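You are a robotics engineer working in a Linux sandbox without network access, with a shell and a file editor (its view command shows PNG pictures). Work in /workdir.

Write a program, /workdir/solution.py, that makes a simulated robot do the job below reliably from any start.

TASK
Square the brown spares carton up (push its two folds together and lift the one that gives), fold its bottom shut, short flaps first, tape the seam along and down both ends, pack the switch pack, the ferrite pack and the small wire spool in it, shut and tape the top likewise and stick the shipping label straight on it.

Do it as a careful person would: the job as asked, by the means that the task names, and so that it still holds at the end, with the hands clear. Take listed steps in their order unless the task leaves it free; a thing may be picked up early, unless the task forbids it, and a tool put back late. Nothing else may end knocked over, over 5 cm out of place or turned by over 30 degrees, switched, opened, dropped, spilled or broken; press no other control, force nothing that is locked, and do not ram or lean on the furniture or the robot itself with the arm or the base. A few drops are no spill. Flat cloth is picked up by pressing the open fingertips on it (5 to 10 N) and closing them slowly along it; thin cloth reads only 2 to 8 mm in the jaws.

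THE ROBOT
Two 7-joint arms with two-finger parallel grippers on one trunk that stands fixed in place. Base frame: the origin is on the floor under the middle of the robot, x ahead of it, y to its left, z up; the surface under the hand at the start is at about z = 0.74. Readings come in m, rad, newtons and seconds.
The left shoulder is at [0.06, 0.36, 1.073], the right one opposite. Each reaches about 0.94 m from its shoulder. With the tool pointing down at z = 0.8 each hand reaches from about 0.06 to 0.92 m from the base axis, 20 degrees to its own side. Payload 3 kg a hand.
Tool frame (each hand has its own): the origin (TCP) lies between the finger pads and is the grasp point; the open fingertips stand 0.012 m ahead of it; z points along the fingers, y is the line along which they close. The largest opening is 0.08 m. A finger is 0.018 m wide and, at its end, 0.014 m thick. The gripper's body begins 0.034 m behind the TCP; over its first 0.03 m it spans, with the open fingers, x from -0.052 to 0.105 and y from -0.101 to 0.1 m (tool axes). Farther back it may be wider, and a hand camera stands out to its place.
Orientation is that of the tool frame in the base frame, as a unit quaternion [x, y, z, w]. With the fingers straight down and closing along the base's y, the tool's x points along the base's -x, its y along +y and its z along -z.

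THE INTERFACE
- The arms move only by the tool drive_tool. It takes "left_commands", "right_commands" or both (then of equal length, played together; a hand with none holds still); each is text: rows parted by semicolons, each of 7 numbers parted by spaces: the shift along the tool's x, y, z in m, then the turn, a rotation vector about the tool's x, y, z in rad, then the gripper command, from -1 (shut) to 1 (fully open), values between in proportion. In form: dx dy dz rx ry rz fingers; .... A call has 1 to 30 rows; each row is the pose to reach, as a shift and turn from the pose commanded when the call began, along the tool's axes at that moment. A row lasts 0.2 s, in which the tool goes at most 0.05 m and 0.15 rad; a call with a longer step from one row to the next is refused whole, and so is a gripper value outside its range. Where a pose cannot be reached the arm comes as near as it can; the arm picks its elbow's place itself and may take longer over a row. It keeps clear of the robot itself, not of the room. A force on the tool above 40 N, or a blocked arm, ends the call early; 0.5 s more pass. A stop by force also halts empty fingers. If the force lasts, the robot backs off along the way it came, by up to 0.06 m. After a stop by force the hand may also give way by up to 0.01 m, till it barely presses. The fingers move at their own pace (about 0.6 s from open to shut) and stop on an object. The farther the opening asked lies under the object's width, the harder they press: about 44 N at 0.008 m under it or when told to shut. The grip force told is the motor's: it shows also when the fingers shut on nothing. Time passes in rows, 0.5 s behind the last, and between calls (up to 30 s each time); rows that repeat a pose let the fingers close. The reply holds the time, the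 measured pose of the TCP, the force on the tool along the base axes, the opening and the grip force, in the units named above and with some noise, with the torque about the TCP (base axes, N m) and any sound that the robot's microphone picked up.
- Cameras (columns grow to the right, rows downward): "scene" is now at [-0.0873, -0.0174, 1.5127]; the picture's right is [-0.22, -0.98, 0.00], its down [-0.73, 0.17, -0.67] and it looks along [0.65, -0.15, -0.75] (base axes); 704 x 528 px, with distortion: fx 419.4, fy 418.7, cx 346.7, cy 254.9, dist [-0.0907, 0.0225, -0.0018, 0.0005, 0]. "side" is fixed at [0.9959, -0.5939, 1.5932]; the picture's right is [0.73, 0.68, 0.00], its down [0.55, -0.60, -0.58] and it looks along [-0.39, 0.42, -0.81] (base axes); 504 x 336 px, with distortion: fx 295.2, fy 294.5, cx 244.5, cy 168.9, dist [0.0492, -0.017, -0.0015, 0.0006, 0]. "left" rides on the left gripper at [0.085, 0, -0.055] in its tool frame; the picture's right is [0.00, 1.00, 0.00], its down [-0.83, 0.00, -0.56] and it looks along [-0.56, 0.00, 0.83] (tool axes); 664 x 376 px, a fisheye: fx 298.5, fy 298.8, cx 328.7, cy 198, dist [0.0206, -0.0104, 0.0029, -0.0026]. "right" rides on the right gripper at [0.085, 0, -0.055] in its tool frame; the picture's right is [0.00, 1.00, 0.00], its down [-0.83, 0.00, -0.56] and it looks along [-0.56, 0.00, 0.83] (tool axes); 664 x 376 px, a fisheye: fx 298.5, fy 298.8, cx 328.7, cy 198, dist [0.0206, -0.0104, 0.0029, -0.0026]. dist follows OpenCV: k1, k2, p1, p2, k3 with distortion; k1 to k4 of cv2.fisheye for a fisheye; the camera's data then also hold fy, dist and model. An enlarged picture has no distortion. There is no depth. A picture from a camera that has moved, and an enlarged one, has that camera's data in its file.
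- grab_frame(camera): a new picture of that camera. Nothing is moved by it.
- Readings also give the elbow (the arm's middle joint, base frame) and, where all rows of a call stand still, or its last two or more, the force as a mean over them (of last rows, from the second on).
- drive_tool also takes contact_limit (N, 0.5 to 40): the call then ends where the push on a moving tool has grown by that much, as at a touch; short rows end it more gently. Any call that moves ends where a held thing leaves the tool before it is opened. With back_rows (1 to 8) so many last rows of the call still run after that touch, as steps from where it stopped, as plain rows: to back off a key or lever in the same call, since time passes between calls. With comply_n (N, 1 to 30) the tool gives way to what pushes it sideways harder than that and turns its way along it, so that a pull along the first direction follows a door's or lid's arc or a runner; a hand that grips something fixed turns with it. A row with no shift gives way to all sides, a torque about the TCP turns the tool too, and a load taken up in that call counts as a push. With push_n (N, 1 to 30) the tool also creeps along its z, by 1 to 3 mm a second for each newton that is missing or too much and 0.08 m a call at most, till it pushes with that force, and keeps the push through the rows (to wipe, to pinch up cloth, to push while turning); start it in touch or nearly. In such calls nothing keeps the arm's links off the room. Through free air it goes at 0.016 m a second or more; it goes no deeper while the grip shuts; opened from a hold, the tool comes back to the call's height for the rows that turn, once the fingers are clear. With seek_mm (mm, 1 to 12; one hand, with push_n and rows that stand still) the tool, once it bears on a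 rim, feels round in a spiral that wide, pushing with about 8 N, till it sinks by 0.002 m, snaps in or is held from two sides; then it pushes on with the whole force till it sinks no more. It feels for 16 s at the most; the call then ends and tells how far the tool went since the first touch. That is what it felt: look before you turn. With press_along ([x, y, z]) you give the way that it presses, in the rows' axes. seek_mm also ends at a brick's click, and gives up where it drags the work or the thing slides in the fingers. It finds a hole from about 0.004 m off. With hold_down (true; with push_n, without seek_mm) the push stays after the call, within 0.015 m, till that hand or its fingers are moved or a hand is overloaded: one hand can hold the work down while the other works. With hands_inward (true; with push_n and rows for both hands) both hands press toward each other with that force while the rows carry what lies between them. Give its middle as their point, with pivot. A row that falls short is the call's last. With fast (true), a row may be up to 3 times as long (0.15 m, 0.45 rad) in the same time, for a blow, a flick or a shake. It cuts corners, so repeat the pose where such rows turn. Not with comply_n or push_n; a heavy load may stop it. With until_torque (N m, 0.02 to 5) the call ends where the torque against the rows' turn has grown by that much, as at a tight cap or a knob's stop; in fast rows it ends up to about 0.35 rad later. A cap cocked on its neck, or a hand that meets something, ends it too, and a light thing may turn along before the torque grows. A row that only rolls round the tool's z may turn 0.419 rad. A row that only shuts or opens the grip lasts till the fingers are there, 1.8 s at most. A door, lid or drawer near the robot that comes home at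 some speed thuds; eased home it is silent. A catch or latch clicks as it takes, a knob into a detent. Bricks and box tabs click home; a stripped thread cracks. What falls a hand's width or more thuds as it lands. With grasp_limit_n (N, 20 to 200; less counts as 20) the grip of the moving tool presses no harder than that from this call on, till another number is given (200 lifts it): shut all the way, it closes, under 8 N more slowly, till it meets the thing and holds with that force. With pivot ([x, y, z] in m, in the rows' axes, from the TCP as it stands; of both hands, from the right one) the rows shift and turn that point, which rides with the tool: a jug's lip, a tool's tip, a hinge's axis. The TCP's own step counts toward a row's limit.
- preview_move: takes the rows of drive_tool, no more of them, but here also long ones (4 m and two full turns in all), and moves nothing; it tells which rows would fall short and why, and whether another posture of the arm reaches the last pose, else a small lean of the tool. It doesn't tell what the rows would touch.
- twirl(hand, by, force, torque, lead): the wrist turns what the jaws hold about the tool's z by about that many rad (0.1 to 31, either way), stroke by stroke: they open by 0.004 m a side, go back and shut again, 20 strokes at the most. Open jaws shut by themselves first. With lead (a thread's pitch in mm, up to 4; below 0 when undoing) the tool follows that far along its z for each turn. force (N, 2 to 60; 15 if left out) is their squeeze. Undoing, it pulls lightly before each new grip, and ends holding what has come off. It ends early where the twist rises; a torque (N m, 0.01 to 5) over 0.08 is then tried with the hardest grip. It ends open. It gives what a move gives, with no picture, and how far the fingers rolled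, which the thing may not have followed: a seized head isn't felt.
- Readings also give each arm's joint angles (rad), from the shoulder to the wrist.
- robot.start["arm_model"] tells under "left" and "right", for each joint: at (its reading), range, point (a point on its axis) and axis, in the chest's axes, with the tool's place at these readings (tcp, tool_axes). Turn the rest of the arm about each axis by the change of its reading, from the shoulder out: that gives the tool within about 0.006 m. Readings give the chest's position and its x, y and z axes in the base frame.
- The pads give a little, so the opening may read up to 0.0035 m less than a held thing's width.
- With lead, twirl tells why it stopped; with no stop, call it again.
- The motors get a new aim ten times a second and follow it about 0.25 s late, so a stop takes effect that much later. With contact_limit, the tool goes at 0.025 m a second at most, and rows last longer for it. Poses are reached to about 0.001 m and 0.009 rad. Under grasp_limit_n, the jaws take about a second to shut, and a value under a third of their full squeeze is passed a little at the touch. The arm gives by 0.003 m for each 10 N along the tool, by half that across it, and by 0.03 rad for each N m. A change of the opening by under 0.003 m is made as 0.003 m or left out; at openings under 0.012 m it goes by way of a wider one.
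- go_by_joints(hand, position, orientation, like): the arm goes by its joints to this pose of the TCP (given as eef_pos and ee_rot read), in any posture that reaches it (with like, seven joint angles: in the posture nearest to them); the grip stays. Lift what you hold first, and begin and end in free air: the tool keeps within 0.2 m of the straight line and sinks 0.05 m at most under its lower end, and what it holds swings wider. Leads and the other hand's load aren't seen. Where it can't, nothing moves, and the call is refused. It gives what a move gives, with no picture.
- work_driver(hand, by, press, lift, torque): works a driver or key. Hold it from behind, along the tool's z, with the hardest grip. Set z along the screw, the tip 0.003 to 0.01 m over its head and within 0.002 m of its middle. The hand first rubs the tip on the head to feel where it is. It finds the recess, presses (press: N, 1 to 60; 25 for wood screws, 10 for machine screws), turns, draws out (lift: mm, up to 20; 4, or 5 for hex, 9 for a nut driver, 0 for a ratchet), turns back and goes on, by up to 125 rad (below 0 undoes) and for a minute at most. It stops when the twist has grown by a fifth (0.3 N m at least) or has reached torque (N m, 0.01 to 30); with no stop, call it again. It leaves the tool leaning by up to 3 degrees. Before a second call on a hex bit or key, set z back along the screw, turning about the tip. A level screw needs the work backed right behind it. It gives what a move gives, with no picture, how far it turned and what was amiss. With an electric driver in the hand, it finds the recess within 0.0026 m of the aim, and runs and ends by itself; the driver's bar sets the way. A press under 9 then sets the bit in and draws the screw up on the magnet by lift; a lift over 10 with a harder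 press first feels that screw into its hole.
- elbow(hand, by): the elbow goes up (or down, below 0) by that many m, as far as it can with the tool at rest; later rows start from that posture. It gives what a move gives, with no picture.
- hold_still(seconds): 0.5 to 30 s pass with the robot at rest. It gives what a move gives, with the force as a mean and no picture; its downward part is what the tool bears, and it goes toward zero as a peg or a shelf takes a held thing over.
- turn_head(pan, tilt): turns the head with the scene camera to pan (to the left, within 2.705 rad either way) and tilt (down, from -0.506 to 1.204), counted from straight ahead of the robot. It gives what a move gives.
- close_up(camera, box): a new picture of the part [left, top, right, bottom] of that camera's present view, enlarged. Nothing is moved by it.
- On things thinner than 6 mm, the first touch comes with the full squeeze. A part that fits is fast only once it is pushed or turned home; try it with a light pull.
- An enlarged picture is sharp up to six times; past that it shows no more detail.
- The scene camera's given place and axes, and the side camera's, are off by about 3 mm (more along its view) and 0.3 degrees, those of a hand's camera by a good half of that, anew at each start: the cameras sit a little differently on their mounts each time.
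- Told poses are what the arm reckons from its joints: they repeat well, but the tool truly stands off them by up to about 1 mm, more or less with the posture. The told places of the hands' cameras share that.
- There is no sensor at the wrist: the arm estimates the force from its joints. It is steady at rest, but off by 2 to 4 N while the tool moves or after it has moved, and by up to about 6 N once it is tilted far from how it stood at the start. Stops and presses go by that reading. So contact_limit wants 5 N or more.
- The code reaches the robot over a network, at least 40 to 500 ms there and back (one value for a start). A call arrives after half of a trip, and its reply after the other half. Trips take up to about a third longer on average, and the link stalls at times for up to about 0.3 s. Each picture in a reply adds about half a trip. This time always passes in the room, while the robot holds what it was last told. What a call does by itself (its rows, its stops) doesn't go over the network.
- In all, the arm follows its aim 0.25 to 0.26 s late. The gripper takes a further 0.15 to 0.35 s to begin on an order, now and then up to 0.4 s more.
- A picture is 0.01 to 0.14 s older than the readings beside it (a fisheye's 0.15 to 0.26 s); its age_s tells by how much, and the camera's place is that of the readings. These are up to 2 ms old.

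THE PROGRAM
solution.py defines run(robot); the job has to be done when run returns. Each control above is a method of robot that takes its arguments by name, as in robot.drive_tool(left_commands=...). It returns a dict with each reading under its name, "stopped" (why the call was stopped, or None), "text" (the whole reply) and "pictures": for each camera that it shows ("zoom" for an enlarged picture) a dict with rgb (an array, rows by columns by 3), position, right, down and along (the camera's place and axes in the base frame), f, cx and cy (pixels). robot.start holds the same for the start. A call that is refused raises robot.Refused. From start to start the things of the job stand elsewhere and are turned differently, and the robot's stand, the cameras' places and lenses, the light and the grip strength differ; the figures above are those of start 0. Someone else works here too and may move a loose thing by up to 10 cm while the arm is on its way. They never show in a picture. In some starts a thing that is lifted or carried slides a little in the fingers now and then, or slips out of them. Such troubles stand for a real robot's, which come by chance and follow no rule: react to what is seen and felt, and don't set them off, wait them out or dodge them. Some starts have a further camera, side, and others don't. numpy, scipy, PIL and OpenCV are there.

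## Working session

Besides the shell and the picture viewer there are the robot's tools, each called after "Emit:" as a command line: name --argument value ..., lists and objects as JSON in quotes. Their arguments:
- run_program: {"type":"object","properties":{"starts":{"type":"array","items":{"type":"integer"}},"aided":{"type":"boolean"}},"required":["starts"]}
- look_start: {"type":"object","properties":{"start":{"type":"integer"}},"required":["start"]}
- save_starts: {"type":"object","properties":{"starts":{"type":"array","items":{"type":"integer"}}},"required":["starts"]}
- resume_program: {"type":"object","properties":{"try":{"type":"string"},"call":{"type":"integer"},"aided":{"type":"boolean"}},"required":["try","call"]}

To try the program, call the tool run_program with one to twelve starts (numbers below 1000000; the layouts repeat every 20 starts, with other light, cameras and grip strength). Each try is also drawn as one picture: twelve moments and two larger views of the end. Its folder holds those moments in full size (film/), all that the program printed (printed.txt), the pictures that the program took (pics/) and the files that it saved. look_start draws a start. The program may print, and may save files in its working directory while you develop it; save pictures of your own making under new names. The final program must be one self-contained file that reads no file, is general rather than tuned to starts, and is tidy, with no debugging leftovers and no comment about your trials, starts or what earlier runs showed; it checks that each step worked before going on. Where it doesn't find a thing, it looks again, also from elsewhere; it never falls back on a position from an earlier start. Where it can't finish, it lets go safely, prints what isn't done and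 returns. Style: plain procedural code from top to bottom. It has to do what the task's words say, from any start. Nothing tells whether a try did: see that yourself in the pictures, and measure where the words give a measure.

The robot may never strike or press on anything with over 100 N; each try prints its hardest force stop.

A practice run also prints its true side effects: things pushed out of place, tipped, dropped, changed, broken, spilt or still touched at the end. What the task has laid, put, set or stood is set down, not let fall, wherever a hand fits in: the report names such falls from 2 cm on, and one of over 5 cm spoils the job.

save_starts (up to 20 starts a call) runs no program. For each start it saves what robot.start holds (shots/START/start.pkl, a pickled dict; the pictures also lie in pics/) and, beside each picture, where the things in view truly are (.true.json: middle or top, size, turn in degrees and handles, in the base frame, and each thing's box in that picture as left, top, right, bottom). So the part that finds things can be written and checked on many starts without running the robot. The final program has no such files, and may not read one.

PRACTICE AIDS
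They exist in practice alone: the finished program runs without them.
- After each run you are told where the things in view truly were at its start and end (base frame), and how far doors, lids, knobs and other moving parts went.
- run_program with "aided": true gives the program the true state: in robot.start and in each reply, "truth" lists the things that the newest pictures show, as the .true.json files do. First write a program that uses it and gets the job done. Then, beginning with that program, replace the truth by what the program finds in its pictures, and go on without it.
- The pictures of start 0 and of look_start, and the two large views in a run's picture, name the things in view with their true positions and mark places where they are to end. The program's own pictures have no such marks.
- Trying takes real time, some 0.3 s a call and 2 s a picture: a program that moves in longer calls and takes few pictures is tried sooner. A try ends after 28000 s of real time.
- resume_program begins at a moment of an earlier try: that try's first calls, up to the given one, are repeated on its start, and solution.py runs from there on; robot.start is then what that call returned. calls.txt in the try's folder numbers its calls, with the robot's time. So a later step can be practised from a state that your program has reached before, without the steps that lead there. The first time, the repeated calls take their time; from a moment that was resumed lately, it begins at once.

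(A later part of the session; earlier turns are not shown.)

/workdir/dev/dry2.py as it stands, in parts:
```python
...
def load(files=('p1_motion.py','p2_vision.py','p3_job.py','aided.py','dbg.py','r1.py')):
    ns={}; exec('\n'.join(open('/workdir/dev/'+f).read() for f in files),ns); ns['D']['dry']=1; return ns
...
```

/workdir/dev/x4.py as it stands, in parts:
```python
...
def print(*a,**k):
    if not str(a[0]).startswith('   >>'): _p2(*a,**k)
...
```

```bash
    bring({'left': taking + [standing]}, {'left': 0.5})
    move('left', taking[1])
    move('left', taking[2], step=0.02)
    take_hold('left', 'carton', 0.0015, 0.007)
    box['top'] = HIGH_RIM + FLAP
    move('left', taking[3], step=0.012)
    note('lifted')
    move('left', *taking[4:], step=0.03)
    move('left', up(standing, 0.012), step=0.02)
    note('hanging')
    move('left', up(standing, -0.015), contact_limit=5)
    release('left', 0.3)
    move('left', up(standing, 0.07), step=0.02)
    box.update(room['station'], shear=min(shear + 5, 90))
    note('standing')


def square_up():
    """Holds both long flaps and bends the carton past square, so that it springs back square."""
    shear = box['shear']

    def parts(*leanings):
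        def at(hand, outward, angle, away=0.0, lift=0.0):
            return up(back(flap_pinch(hand, outward, angle, leanings[hand == 'right']), away), lift)

        spread = max(0, -np.mean(box['flaps'][2:]))
        return (together(at, (25, shear, 0, 0.065), (spread, shear, 0, 0.065), (spread, shear)),
                together(at, *[(max(a, spread), shear + 0.4 * a) for a in (10, 20, 30, 40)],
                         *[(40, t) for t in np.linspace(shear + 30, 137, 7)]),
                together(at, *[(40, t) for t in range(130, 89, -10)], (30, 90), (20, 90)),
                together(at, (20, 90, 0.05), (20, 90, 0.05, 0.05)))

    coming, bending, easing, leaving = parts(*easiest(lambda *c: joined(*parts(*c)), [(30, 15), (15, 15), (15, 30), (0, 30), (30, 0)]))
    bring(joined(coming, bending, easing, leaving), {'left': 0.4, 'right': 0.4})
    go(coming, step=0.02)
    set_grips({'left': -1, 'right': -1})
    check(min(reading(hand, 'width') for hand in HANDS) > 0.0015, 'a long flap was missed')
    note('pinched')
    go(bending, step=0.012)
    note('bent')
    go(easing, step=0.012)
    set_grips({'left': -0.3, 'right': -0.3})
    go(leaving, slack=0.1)
    see_standing(doubt=(8, 5, 5, 10, 10), shear=90, flaps=[0, 0, -20, -20])
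    check(abs(box['shear'] - 90) < 7, 'the carton is not square')


def set_up():
    if state['try']:
        guess = box_values()[:3]
        find('carton', [(LYING, np.r_[guess, shear]) for shear in (2, 36)]
             + [(STANDING, np.r_[guess, shear, [0] * 4]) for shear in (42, 90)], 0.24, range(-90, 91, 10))
        put_box(room['carton'])
    if lies['carton'] is LYING:
        see_lying(box['shear'])
        if box['shear'] < 20:
            make_room()
            push_folds()
        stand_up()
    else:
        see_standing(doubt=(10, 5, 5, 15, 15), flaps=room['carton'][4:])
        off = np.linalg.norm(box['foot'] - room['station']['foot']) + np.linalg.norm(box['axes'] - room['station']['axes']) / 5
        if off > 0.06:
            stand_up()
    see_standing(doubt=(10, 5, 5, 8, 8))
    square_up()


# ---------------------------------------------------------------- folding the flaps

def spread_long_flaps():
    """Bends both long flaps outward, so that the hands get at the short flaps and into the carton."""
    def at(hand, angle, lift=0.0):
        out = SIDE[hand] * Y
        point, normal = on_flap(out, -angle, 0.056)
        return up(placed(fingertip_at(point - 2 * SKIN * normal, -normal, lean(out, np.interp(angle, [0, 90], [22, 10])))), lift)

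    if max(box['flaps'][2:]) > -40:
        bring(together(at, (-15, 0.08), -15, 45, 105, (55, 0.12)), {'left': -1, 'right': -1})
        go(together(at, -15), step=0.02)
        play(together(at, *range(-10, 106, 5), 105))
        go(together(at, 80, 55, (55, 0.12)), step=0.02)
        see_standing(flaps=[*box['flaps'][:2], -54, -54])
        check(max(box['flaps'][2:]) < -40, 'the long flaps do not stay spread')


def crease_short_flaps():
    """Pushes both short flaps shut at once, so that the carton stays put; they spring half way back."""
    def at(hand, angle, lift=0.0):
        side = SIDE[hand]
        point, normal = on_flap(-side * X, angle, np.interp(angle, [0, 80], [0.062, 0.052]))
        return up(placed(fingertip_at(point, normal, lean(side * unit(vec(-1, 1, 0)), 35 if side > 0 else 8), 0.012)), lift)

    if min(box['flaps'][:2]) < 38:
        bring(together(at, (-15, 0.06), -15, 45, 90, (35, 0.06)), {'left': -1, 'right': -1})
        go(together(at, -15), step=0.02)
        play(together(at, *range(-10, 91, 5), 90))
        go(together(at, 75, 55, 35), step=0.015)
        go(together(at, (35, 0.06)))
        see_standing(flaps=[48, 48, *box['flaps'][2:]])
        check(min(box['flaps'][:2]) > 38, 'the short flaps are not creased')


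def holder(u, v, height, yaw=0):
    """The left hand's pose with its open fingertips on the shut flaps."""
    return placed(fingertip_at(vec(u, v, box['rim'] + SKIN + height), Z, rot(Z, yaw) @ lean(Y, 45)))


def fold_long_flaps():
    """Folds the long flaps over the short ones; the left hand ends holding both of them down."""
    def at(hand, angle, out=0.0, lift=0.0):
        side = SIDE[hand]
        radius = np.interp(angle, [-50, 45, 90], [0.066, 0.056, 0.03 if side > 0 else 0.04])
        pose = fingertip_at(*on_flap(side * Y, angle, radius, -0.04 * side), lean(side * Y, 45 if side > 0 else 35))
        return placed(shifted(pose, vec(0, side * out, lift)))

    def astride(angle, lift=0.0):
        point = on_flap(Y, angle, np.interp(angle, [50, 90], [0.066, 0.0605]))[0]
        return holder(-0.045, point[1] - 0.016, point[2] - box['rim'] - SKIN + lift, 20)

    def on_short_flaps(height):
        axes = lean(-Y, 21, -X)
        return placed((vec(0.068, -0.042, box['rim'] - 0.002 + height) - axes @ vec(0, -0.03, 0.012), axes))

    left, right = np.array(box['flaps'][2:]) - 12
    holding = [on_short_flaps(height) for height in (0.08, 0, 0, 0, 0.09) if max(left, right) < 0]
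    around = [placed((vec(0.04, -0.17, box['rim'] + 0.12), lean(-Y, 35))), at('right', right, 0.03, 0.02), at('right', right, 0.015)]
    bring({'left': [at('left', left, 0.05, 0.09), at('left', left), at('left', 20)] + [at('left', 85)] * 5 + [astride(90), holder(-0.04, 0.06, 0)],
           'right': holding + around[:2] + [at('right', 85)] * 2 + around[:1]}, {'left': 1, 'right': 0.5})
    if holding:
        move('right', on_short_flaps(0.02), step=0.015)
        move('right', on_short_flaps(-0.002), step=0.01)
        note('short flaps held')
    move('left', at('left', left, 0.03, 0.01), at('left', left, 0.015), step=0.025)
    play({'left': [at('left', angle) for angle in np.linspace(left, 85, 30)]})
    bear_down('left', 6)
    note('left flap')
    if holding:
        move('right', holding[-1])
    move('right', *around, grip=0.6, step=0.03)
    play({'right': [at('right', angle) for angle in np.linspace(right, 85, 30)]})
    bear_down('right', 10)
    note('right flap')
    move('left', *[at('left', angle) for angle in (75, 60, 45)], at('left', 40, 0, 0.01), astride(45, 0.01), step=0.015)
    play({'left': [astride(angle) for angle in np.linspace(45, 88, 16)]})
    bear_down('left', 9)
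    move('right', up(aim('right'), 0.01), shifted(aim('right'), box['axes'] @ vec(0, -0.05, 0.10)))
    note('taken over')
    see_standing(('right',), (3, 2, 2, 4, 4), [[88, 88, 88, 55]], flaps=[88] * 4)
    check(min(box['flaps']) > 80, 'the long flaps are not held shut')
    box['top'] = box['rim'] + 0.01


# ---------------------------------------------------------------- the tape gun

ROLLER = vec(0.1425, -0.051, -0.001)  # in the gun's own axes
END = HALF_LENGTH + SKIN + 0.012      # the roller's axis when it touches an end wall


def gun_grasp(roll, depth, tilt=0.0):
    """The right hand's pose in the gun's axes, on the handle of a gun that lies with that roll."""
    axes = rot(X, -roll) @ tool(-Z, Y) @ rot(Y, -tilt)
    return vec(-0.063 if roll else -0.048, -0.017, 0) - depth * axes[:, 2], axes


def with_gun(origin, axes):
    point, hand_axes = state['gun grasp']
    return origin + axes @ point, axes @ hand_axes


def gun_on_table(values, form):
    return with_gun(vec(*values[:2], TABLE + form['height']), rot(Z, values[2]) @ form['axes'])


def gun_at(u, height, tilt, v=0.0):
    """The hand's pose with the roller at that height over the rim; the handle leans toward the robot by tilt."""
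    s, c = sincos(tilt)
    axes = np.stack([s * X - c * Z, c * X + s * Z, -Y], 1)
    return placed(with_gun(vec(u, v, box['rim'] + height) - axes @ ROLLER, axes))


def hover(name, hand, grasp):
    """Looks at a thing from above and again from close by, following it if it has been moved meanwhile."""
    for _ in range(3):
        see_near(name, hand)
        move(hand, up(grasp(), 0.06))
        if see_near(name, hand) < 0.008:
            return
        move(hand, up(grasp(), 0.12))
    raise RuntimeError('the %s does not lie still' % name)


def lift_gun(onward):
    """Takes the gun by its handle as it lies, in a posture that suits the way that follows."""
    def grasp():
        return gun_on_table(room['tape gun'], form)

    form = lies['tape gun']
    state['gun grasp'] = gun_grasp(form['roll'], -0.007 if form['roll'] else -0.0124)
    bring({'right': [up(grasp(), 0.12), grasp(), up(grasp(), 0.2)] + onward()}, {'right': 0.4})
    hover('tape gun', 'right', grasp)
    check(lies['tape gun'] is form, 'the tape gun lies another way')
    room.setdefault('gun home', room['tape gun'])
    move('right', up(grasp(), 0.04), step=0.02)
    come_to('right', grasp())
    take_hold('right', 'tape gun', 0.018, 0.037)
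    move('right', up(grasp(), 0.03), step=0.01)
    move('right', up(grasp(), 0.2), step=0.03)


def see_gun_in_hand(roll=0):
    tilt, depth = see_handle()
    note('handle %.1f %.4f' % (tilt, depth), False)
    state['gun grasp'] = gun_grasp(roll, depth, tilt)


def put_gun_back():
    """Draws the gun clear of the carton and lays it where it was first taken."""
    if abs(aim('right')[1][2, 2]) < 0.7:
        point, axes = state['gun grasp']
        u, _, height = (aim('right')[0] + aim('right')[1] @ axes.T @ (ROLLER - point) - box['foot']) @ box['axes']
        if height < box['rim'] + 0.05:
            out = shifted(aim('right'), box['axes'][:, 0] * np.sign(u) * 0.02 * (height < box['rim']))
            move('right', out, up(out, box['rim'] + 0.05 - height), step=0.015)
        see_gun_in_hand()
        move('right', gun_at(0.55 - box['foot'][0], box['top'] - box['rim'] + 0.06, 0, -0.12), step=0.04)
    home = gun_on_table(room['gun home'], FLAT_GUN)
    move('right', up(home, 0.2), up(home, 0.025), step=0.04)
    move('right', up(home, -0.001), contact_limit=8)
    release('right', 0.1)
    move('right', up(home, 0.12))
    room['tape gun'], lies['tape gun'] = room.pop('gun home'), FLAT_GUN


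def turn_gun_over():
    """The left hand holds the hanging gun by the end of its handle and twirls it, till the right can take it anew."""
    def hanging(roll):
        axes = np.stack([-Z, X, -Y], 1) @ rot(X, roll)
        return vec(0.45, 0, 1.15) - axes @ vec(0, -0.017, 0), axes

    def by_end(twirl, height=0.0):
        return vec(0.45, 0, 1.293 + height), lean(rot(Z, twirl) @ Y)

    roll = lies['tape gun']['roll']
    clear_away('left')
    lift_gun(lambda: [with_gun(*hanging(roll))])
    move('right', shifted(with_gun(*hanging(roll)), -0.25 * Y), with_gun(*hanging(roll)), step=0.03)
    see_gun_in_hand(roll)
    move('right', with_gun(*hanging(roll)), step=0.02)
    twirls = [np.linspace(0, end, 7) for end in (roll, roll - 360 * np.sign(roll))]
    twirl = min(twirls, key=lambda angles: plan({'left': [by_end(a) for a in angles]}, alone=True)[0])
    bring({'left': [shifted(by_end(0, 0.06), 0.15 * Y)] + [by_end(a) for a in twirl]}, {'left': 0.6})
    move('left', by_end(0, 0.06), by_end(0, 0.035))
    come_to('left', by_end(0))
    take_hold('left', 'tape gun', 0.018, 0.037)
    release('right', 0.6)
    move('right', back(aim('right'), 0.14), step=0.025)
    move('left', *[by_end(a) for a in twirl])
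    state['gun grasp'] = gun_grasp(0, -0.0124)
    move('right', back(with_gun(*hanging(0)), 0.14), back(with_gun(*hanging(0)), 0.045))
    come_to('right', with_gun(*hanging(0)))
    take_hold('right', 'tape gun', 0.018, 0.026)
    release('left', 0.6)
    move('left', up(aim('left'), 0.06), shifted(aim('left'), vec(0, 0.2, 0.06)))


def recover_gun():
    """Finds the gun where it has fallen, and lays it back as it lay."""
    guess = (room['gun home'] + room['tape gun']) / 2 + vec(0, 0.08, 0)
    find('tape gun', [(form, guess) for form in FORMS['tape gun']], 0.3, range(-180, 180, 10))
    if lies['tape gun'] is FLAT_GUN:
        lift_gun(lambda: [gun_on_table(room['gun home'], FLAT_GUN)])
    else:
        turn_gun_over()
    put_gun_back()


# ---------------------------------------------------------------- taping

def roll_along(pose_at, normal, stations, newtons):
    """Rolls from station to station on a face, pressing in at each till the tape is heard to come; gives the last depth."""
    move('right', pose_at(stations[0], 0.009), step=0.01)
    free, gap = force('right'), 0.001
    for station in stations:
        state['heard'] = ''
        while True:
            move('right', pose_at(station, gap), step=0.007)
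            pressed = (force('right') - free) @ normal
            note('roll %.3f %.3f %.1f %s' % (station, gap, pressed, state['heard']), False)
            if pressed > newtons + (0 if 'rip' in state['heard'] else 3) or gap < -0.012:
                break
            gap -= 0.002
    return gap


def lay_tape():
    """Sticks the tape up the far end wall, along the seam and down the near wall, and cuts it."""
    def upright():
        return [gun_at(0.6 - box['foot'][0], 0.07, 0, -0.12), gun_at(END + 0.015, 0.04, -15)]

    def on_top(u, gap):
        return gun_at(u, top + gap, np.interp(u, [-0.1, 0, 0.1], [30, 0, -10]))

    top, along = SKIN + 0.012, box['axes'][:, 0]
    lift_gun(lambda: upright() + [gun_at(END, -0.05, -15), on_top(0.1, 0), on_top(0, 0), on_top(-0.1, 0), gun_at(-END - 0.01, 0, 52),
                                  gun_at(-END, -0.05, 52), gun_at(-END - 0.03, -0.05, 35), gun_at(-END - 0.03, 0.04, 30),
                                  gun_at(0.55 - box['foot'][0], 0.07, 0, -0.12), gun_on_table(room['tape gun'], FLAT_GUN)])
    move('right', *upright(), step=0.03)
    see_gun_in_hand()
    bear_down('left', 14)
    note('gun upright')
    move('right', gun_at(END + 0.015, 0.02, -15))
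    gap = roll_along(lambda height, gap: gun_at(END + gap, height, -15), along, (-0.05, -0.032, -0.013), 5.5)
    move('right', gun_at(END + gap, top + 0.01, -15), on_top(0.1, 0.014), step=0.008)
    gap = roll_along(on_top, Z, (0.1, 0.05), 7)
    move('left', up(aim('left'), 0.015), step=0.008)
    move('left', holder(-0.04, 0.06, 0.015), holder(-0.04, 0.06, 0.002), step=0.015)
    bear_down('left', 14)
    move('right', on_top(0, gap), on_top(-0.1, gap), step=0.007)
    note('along')
    move('right', gun_at(-0.108, top + gap, 35), gun_at(-END - 0.004, 0.017, 45), gun_at(-END - 0.009, 0, 52), step=0.008)
    gap = roll_along(lambda height, gap: gun_at(-END - gap, height, 52), -along, (-0.014, -0.032, -0.05), 5.5)
    state['heard'] = ''
    for tilt in (46, 42, 38, 34, 30):
        move('right', gun_at(-END - gap - 0.001, -0.05, tilt), step=0.005)
        note('cut %d %s' % (tilt, state['heard']), False)
        if 'snap' in state['heard']:
            break
    move('right', gun_at(-END - 0.02, -0.05, tilt), step=0.008)
    note('taped')


def shut():
    """Folds the upper flaps shut, short ones first, and tapes them."""
    if 'gun home' in room:
        recover_gun()
    if state['try']:
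        see_standing(others=[[0, 0, -54, -54], [48, 48, -54, -54], [88, 88, 49, -54], [88, 88, 49, 49], [88] * 4])
        if min(box['flaps']) > 80 and tape_is_whole():
            return
    box['top'] = box['rim'] + FLAP
    if max(box['flaps'][2:]) < 20:
        spread_long_flaps()
        crease_short_flaps()
    fold_long_flaps()
    lay_tape()
    put_gun_back()
    move('left', up(aim('left'), 0.02), shifted(aim('left'), box['axes'] @ vec(0, 0.05, 0.1)))
    check(tape_is_whole(), 'the tape has a gap')


# ---------------------------------------------------------------- turning it over and packing

def turn_over():
    """Rolls the carton upright between the fingertips of both hands, with a new hold half way."""
    def at(hand, angle, height, lift, gap):
        out = SIDE[hand] * Y
        axes = lean(out, 78.001 + 24 * angle / 180)
        edge = np.sign(-axes[:, 0] @ out) * 0.0088
        point = vec(-0.04, 0, height - TALL / 2) + out * (HALF_WIDTH + SKIN + gap) - axes @ vec(edge, 0, 0.012)
        point += edge * unit(axes[:, 0] - out * (axes[:, 0] @ out))
        s, c = sincos(angle)
        middle = (abs(s) * (HALF_LENGTH + SKIN) + abs(c) * TALL / 2 + lift) * Z
        return placed((rot(Y, angle) @ point + middle, rot(Y, angle) @ axes))

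    if box['rim'] == HIGH_RIM:
        if state['try']:
            see_standing()
        high, low, squeeze = 0.15, 0.088, -0.003
        first = together(at, *[(angle, high, 0.015, squeeze) for angle in range(0, 91, 10)])
        second = together(at, *[(angle, low, 0.015, squeeze) for angle in range(90, 181, 10)])
        leaving = together(at, (180, low, 0, 0.01), (180, low, 0.03, 0.04), (180, low, 0.15, 0.06))
        bring(joined(together(at, (0, high, 0.1, 0.05), (0, high, 0, 0.04)), first, second, leaving), {'left': 1, 'right': 1})
        go(together(at, (0, high, 0, 0.04), (0, high, 0, 0.012)), step=0.03)
        go(together(at, (0, high, 0, squeeze)), step=0.005)
        note('squeezed')
        go(first, step=0.025)
        go(together(at, (90, high, -0.001, squeeze)), step=0.006)
        note('on end')
        go(together(at, (90, high, 0, 0.008), (90, low, 0, 0.008)), step=0.012)
        go(together(at, (90, low, 0, squeeze)), step=0.005)
        go(second, step=0.025)
        go(together(at, (180, low, -0.001, squeeze)), step=0.006)
        box.update(rim=LOW_RIM, top=TALL, shear=180 - box['shear'], flaps=[0] * 4)
        go(leaving, step=0.02, slack=0.1)
    see_standing()
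    spread_long_flaps()


GOODS = ('switch pack', 'ferrite pack', 'small wire spool')
HAND_POINTS = np.array([(x, y, -0.034) for x in (-0.02, 0.02) for y in np.linspace(-0.1, 0.1, 11)]
                       + [(0.105, 0, -0.055), (-0.052, 0, -0.05)])


def grasp_of(name, turn, leaning):
    x, y, own = room[name]
    return vec(x, y, TABLE + lies[name]['size'][2] + (0.002 if 'pack' in name else -0.002)), lean(rot(Z, own + turn) @ X, leaning)


def way_out(name, turn):
    """The least shift of a thing over the table after which the feeder and the carton leave the hand room to take it."""
    point, axes = grasp_of(name, turn, 0)
    others = [room[other][:2] for other in GOODS if other != name and other in room and other not in box['goods']]
    for length, direction in itertools.product(np.arange(0, 0.2, 0.01), range(0, 360, 30)):
        by = length * rot(Z, direction) @ X
        points = point + by + HAND_POINTS @ axes.T
        feeder = (points - vec(*room['shipping label'][:2], TABLE)) @ rot(Z, room['shipping label'][2]) - 0.01 * X
        carton = (points - box['foot']) @ box['axes']
        blocked = (abs(feeder) < (0.07, 0.07, 0.082)).all(1) | (abs(carton[:, :2]) < (0.125, 0.148)).all(1)
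        crowded = any(np.linalg.norm((point + by)[:2] - other) < min(0.09, np.linalg.norm(point[:2] - other)) for other in others)
        if not blocked.any() and not crowded and (point + by)[0] >= min(point[0], room['start'][0] - 0.11):
            return by
    return 0 * X


def slot_for(name):
    """A pack goes to the emptier end of the carton, the spool onto a pack that lies flat."""
    packs = [(not flat, along) for other, (along, flat) in box['goods'].items() if 'pack' in other]
    if 'pack' not in name:
        return min(packs, key=lambda pack: pack[0])[1]
    return (0.101 - FORMS[name][0]['size'][0] / 2) * (-1 if packs and packs[0][1] > 0 else 1)


def find_goods(name):
    x, y, _ = room['start']
    if 'shipping label' not in room:
        find('shipping label', [(FORMS['shipping label'][0], vec(x + 0.1, y + 0.33, 0))], 0.2, range(-45, 46, 15))
    if state['try']:
        find(name, [(form, vec(x, y + 0.18, 0)) for form in FORMS[name]], 0.34, range(0, 180, 15))
    else:
        find(name, [(form, vec(x, y + 0.26, 0)) for form in FORMS[name][:2]], 0.22, range(0, 180, 15))


def pack(name):
    """Takes a thing from the table and sets it down in the carton, unless it has fallen in already."""
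    def inside(leaning):
        return placed((vec(along, 0, height + leaning / 3000), lean(-np.sign(along) * X, leaning)))

    def way(turn, leaning):
        grasp = grasp_of(name, turn, leaning)
        return [up(grasp, 0.12), grasp, up(grasp, 0.16), up(inside(leaning), 0.21 - height), inside(leaning)]

    def cost(hand, turn, leaning):
        return (plan({hand: way(turn, leaning)}, alone=True)[0] + 0.3 * (hand == 'right') + leaning / 50
                + 20 * np.linalg.norm(way_out(name, turn)))

    if state['try']:
        see_standing()
        if see_inside(name) is not None:
            box['goods'][name] = see_inside(name), False
            return
    find_goods(name)
    along, height = slot_for(name), 0.068 if 'pack' in name else 0.073
    turns = range(0, 360, 60 if lies[name] is FORMS['small wire spool'][0] else 180)
    hand, turn, leaning = min(itertools.product(HANDS, turns, (0, 15) if along > 0 else (0,)), key=lambda option: cost(*option))
    clear_away(OTHER[hand])
    opening = (lies[name]['size'][1] + 0.016) / 0.04 - 1
    bring({hand: way(turn, leaning)}, {hand: opening})
    see_near(name, hand)
    by = way_out(name, turn)
    if by.any():
        draw_clear(name, hand, by + 0.01 * unit(by))
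        bring({hand: way(turn, leaning)}, {hand: opening})
    hover(name, hand, lambda: grasp_of(name, turn, leaning))
    check(np.linalg.norm(way_out(name, turn)) < 0.015, 'the hand has no room at the %s' % name)
    poses, size = way(turn, leaning), lies[name]['size']
    move(hand, up(poses[1], 0.025), step=0.02)
    come_to(hand, poses[1])
    take_hold(hand, name, size[1] - 0.006, size[1] + 0.003, 20)
    note('gripped')
    move(hand, up(poses[1], 0.02), step=0.01)
    move(hand, *poses[2:4])
    move(hand, up(poses[4], 0.04), step=0.03)
    move(hand, poses[4], contact_limit=12)
    note('inside')
    release(hand, opening)
    move(hand, poses[3])
    see_standing()
    check(see_inside(name) is not None, 'the %s does not show in the carton' % name)
    box['goods'][name] = along, size[2] < 0.04


def draw_clear(name, hand, by):
    """Slides a thing by that much; the hand reaches in aslant where the thing lies close to the carton."""
    top = vec(*room[name][:2], TABLE + lies[name]['size'][2])
    local = (top - box['foot']) @ box['axes']
    out = box['axes'] @ (np.sign(local[1]) * Y if abs(local[1]) - 0.08 > abs(local[0]) - 0.11 else np.sign(local[0]) * X)
    if abs(local[0]) < 0.2 and abs(local[1]) < 0.2:
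        axes = lean(-out, 55, out)
    else:
        axes = min((lean(unit(side * by)) for side in (1, -1)), key=lambda a: np.linalg.norm(a - aim(hand)[1]))
    slide(hand, top, axes, -0.6, by)
    room[name] = room[name] + by


# ---------------------------------------------------------------- labelling

LABEL_LANE = 0.037  # from the seam to the middle of the left flap


def label_pinch(origin, axes, along, height, pitch):
    """The pose with the fingertips at that place of a label's own axes, pointing along it and down by pitch."""
    hand_axes = axes @ rot(Y, pitch - 90) @ lean(Y, state['label lean'])
    return origin + axes @ vec(along, 0, height) - 0.012 * hand_axes[:, 2], hand_axes


def on_feeder(*values):
    x, y, turn = room['shipping label']
    return label_pinch(vec(x, y, TABLE + 0.075), rot(Z, turn), *values)


def on_carton(*values):
    return label_pinch(on_box(0, LABEL_LANE, LOW_RIM + SKIN), box['axes'], *values)


def lay_label():
    """Peels the label off the feeder by its free end, sets its far end on the carton and lowers the rest after it."""
    def way(leaning):
        state['label lean'] = leaning
        return {'left': [on_feeder(-0.06, 0.12, 50), on_feeder(-0.06, 0.009, 38), on_feeder(-0.033, 0.009, 38),
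                         on_feeder(-0.024, 0.04, 45), on_feeder(-0.024, 0.14, 55), on_carton(0.002, 0.11, 60),
                         on_carton(-0.028, 0.024, 55), on_carton(-0.076, 0.08, 55)]}

    clear_away('right')
    leaning, = easiest(way, [(0,), (-20,), (20,)])
    bring(way(leaning), {'left': 0})
    see_near('shipping label', 'left')
    poses = way(leaning)['left']
    move('left', up(poses[1], 0.04), poses[1], step=0.03)
    move('left', poses[2], step=0.01)
    set_grips({'left': -1}, grasp_limit_n=20)
    note('label pinched')
    move('left', poses[3], up(poses[3], 0.03), step=0.008)
    move('left', *poses[4:6], step=0.03)
    note('label over carton', zoom=True)
    move('left', on_carton(0.002, 0.08, 60), step=0.015)
    move('left', on_carton(0.002, 0.072, 60), on_carton(-0.012, 0.055, 60), on_carton(-0.024, 0.036, 58), poses[6], step=0.005)
    set_grips({'left': -0.5})
    move('left', on_carton(-0.056, 0.03, 55), step=0.005)
    move('left', poses[7], step=0.02)


def see_stuck_label():
    """Looks down on the shut carton; gives the label's place and turn if it lies on top."""
    see_standing(doubt=(3, 2, 2, 2, 2))
    guess = np.r_[on_box(0, LABEL_LANE, 0)[:2], bearing(box['axes'][:, 0])]
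    values, match, _ = look_for([(FORMS['stuck label'][0], guess)], vec(0.02, 0.02, 10), HANDS, 0.06, range(-30, 31, 10), 0.7)
    return values if match > 0.5 else None


def stick_label():
    """Lays the label on the top and smooths it from its middle outward, by opening the jaws as they press on it."""
    label = see_stuck_label() if state['try'] else None
    if label is None:
        lay_label()
        label = see_stuck_label()
        check(label is not None, 'the label does not show on the carton')
    across = rot(Z, label[2]) @ Y
    lanes = [(vec(*label[:2], TABLE + LOW_RIM + SKIN + 0.012) + off * across, lean(across)) for off in (0.009, -0.009, 0.026, -0.026)]
    clear_away('right')
    bring({'left': [up(lanes[0], 0.05)] + lanes}, {'left': -1})
    for lane in lanes:
        move('left', up(lane, 0.012), grip=-1, step=0.015)
        move('left', up(lane, 0.001), step=0.005)
        for opening in (-1, 0, 1):
            play({'left': [aim('left')] * 5}, {'left': opening}, push_n=6)
        note('smoothed', False)
        move('left', up(aim('left'), 0.012), step=0.01)
    label = see_stuck_label()
    check(label is not None and abs(wrap(label[2] - bearing(box['axes'][:, 0]), 180)) < 8, 'the label is not straight')


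# ---------------------------------------------------------------- the job

def let_go():
    """Lays down what the hands still hold, frees them and takes them out of the way."""
    call('hold_still', seconds=1)
    state['aim'] = {hand: pose_of(hand) for hand in HANDS}
    for hand in ('right', 'left'):
        name, source = state['held'].pop(hand, (None, None))
        if name and reading(hand, 'width') > 0.0015:
            if name == 'tape gun' and hand == 'right' and abs(state['gun grasp'][1][2, 2] + 1) < 0.2:
                put_gun_back()
                continue
            move(hand, aloft(aim(hand)), aloft(source), up(source, 0.03), step=0.03, slack=0.1)
            move(hand, source, contact_limit=8)
        release(hand, min(1, (reading(hand, 'width') + 0.016) / 0.04 - 1))
        move(hand, up(back(aim(hand), 0.05), 0.01), step=0.015, slack=0.1)
    box['top'] = max(box['top'], (box['rim'] + FLAP) * (box['top'] > 0.05))
    clear_away(*HANDS)


def attempt(step, *arguments):
    """Runs a step, and after a trouble frees the hands and runs it anew; tells whether it has worked."""
    for state['try'] in range(4):
        try:
            if state['try']:
                let_go()
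            step(*arguments)
            return True
        except (RuntimeError, ValueError) as trouble:
            note('TROUBLE %s' % trouble)
            print('Trouble: %s.' % trouble)
    return False


STEPS = [('finding the carton and the tape gun', survey), ('squaring the carton up', set_up),
         ('shutting and taping the bottom', shut), ('turning the carton over', turn_over),
         *[('packing the ' + name, pack, name) for name in GOODS],
         ('shutting and taping the top', shut), ('sticking the label on', stick_label)]


def run(robot):
    state.update(robot=robot, reply=robot.start, heard='', held={}, grip=dict.fromkeys(HANDS, 1))
    state['aim'] = {hand: pose_of(hand) for hand in HANDS}
    for number, (_, *step) in enumerate(STEPS):
        if not attempt(*step):
            print('Not done: %s.' % '; '.join(what for what, *_ in STEPS[number:]))
            break
    attempt(let_go)
EOF
python3 - <<'EOF'
import pickle
s=pickle.load(open('/workdir/shots/0/start.pkl','rb')); m=s['arm_model']
for h in ('left','right'): print(h, [ (j['range']) for j in (m[h]['joints'] if isinstance(m[h],dict) and 'joints' in m[h] else m[h])] if True else 0, type(m[h]), list(m[h]) if isinstance(m[h],dict) else '')
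EOF
```

```text
Traceback (most recent call last):
  File "<stdin>", line 3, in <module>
TypeError: string indices must be integers, not 'str'
```

```bash
cd /workdir/dev && python3 - <<'EOF'
import pickle
s=pickle.load(open('/workdir/shots/0/start.pkl','rb')); m=s['arm_model']
print(str(m)[:1500])
EOF
grep -n "pressing\|heard" /workdir/runs/063_start21/log.txt | tail -5 | cut -c1-300; tail -12 /workdir/runs/063_start21/printed.txt | cut -c1-300
```

```text
{'left': {'at': [0.35395, 0.14067, 0.09564, 2.09422, -0.01344, 0.90617, 0.46565], 'range': [[-2.86234, 2.86234], [-1.72788, 1.72788], [-2.86234, 2.86234], [0.10472, 3.03687], [-2.86234, 2.86234], [-0.57596, 3.12414], [-3.64774, 2.07694]], 'point': [[0.06, 0.36, 0.0], [0.06, 0.36, 0.0], [0.1016, 0.3446, 0.3129], [0.1751, 0.3091, 0.3014], [0.4925, 0.1537, 0.1299], [0.4925, 0.1537, 0.1299], [0.5714, 0.1145, 0.023]], 'axis': [[0.0, 0.0, -1.0], [0.3467, 0.938, 0.0], [-0.1315, 0.0486, -0.9901], [0.4338, 0.9009, -0.0134], [-0.7063, 0.3492, 0.6157], [0.4413, 0.8974, -0.0028], [0.0, 0.0031, 1.0]], 'slides': [False, False, False, False, False, False, False], 'tcp': [0.5714, 0.1142, -0.077], 'tool_axes': [[-1.0, -0.0086, 0.0], [-0.0086, 1.0, -0.0031], [0.0, -0.0031, -1.0]]}, 'right': {'at': [0.01012, -0.07871, 0.05445, 2.42583, 0.00628, 0.79378, 0.06039], 'range': [[-2.86234, 2.86234], [-1.72788, 1.72788], [-2.86234, 2.86234], [0.10472, 3.03687], [-2.86234, 2.86234], [-0.57596, 3.12414], [-3.64774, 2.07694]], 'point': [[0.06, -0.36, 0.0], [0.06, -0.36, 0.0], [0.0352, -0.3602, 0.315], [0.1172, -0.3549, 0.3215], [0.4483, -0.3345, 0.1112], [0.4483, -0.3345, 0.1112], [0.5362, -0.3292, 0.0043]], 'axis': [[0.0, 0.0, 1.0], [-0.0101, 1.0, 0.0], [-0.0786, -0.0008, 0.9969], [-0.0643, 0.9979, -0.0043], [0.7121, 0.0429, -0.7008], [-0.0599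, 0.9982, 0.0002], [0.0005, 0.0002, -1.0]], 'slides': [False, False, False, False, False, False, False], 'tcp': [0.5363, -0.3292, -0.0957], 'tool_axes': [[-1.0, 0.
57:   >>#142 ['heard: rip']
60:   >>#147 ['heard: rip, rip, rip']
61:   >>#148 ['heard: rip, rip']
63:   >>#152 ['heard: rip']
72:   >>#162 ['heard: snap']
FAILED at step 14 RuntimeError('a move ended early (stopped in row 4 (right hand): the held thing left the tool; the commanded pose is now the measured one)')
```

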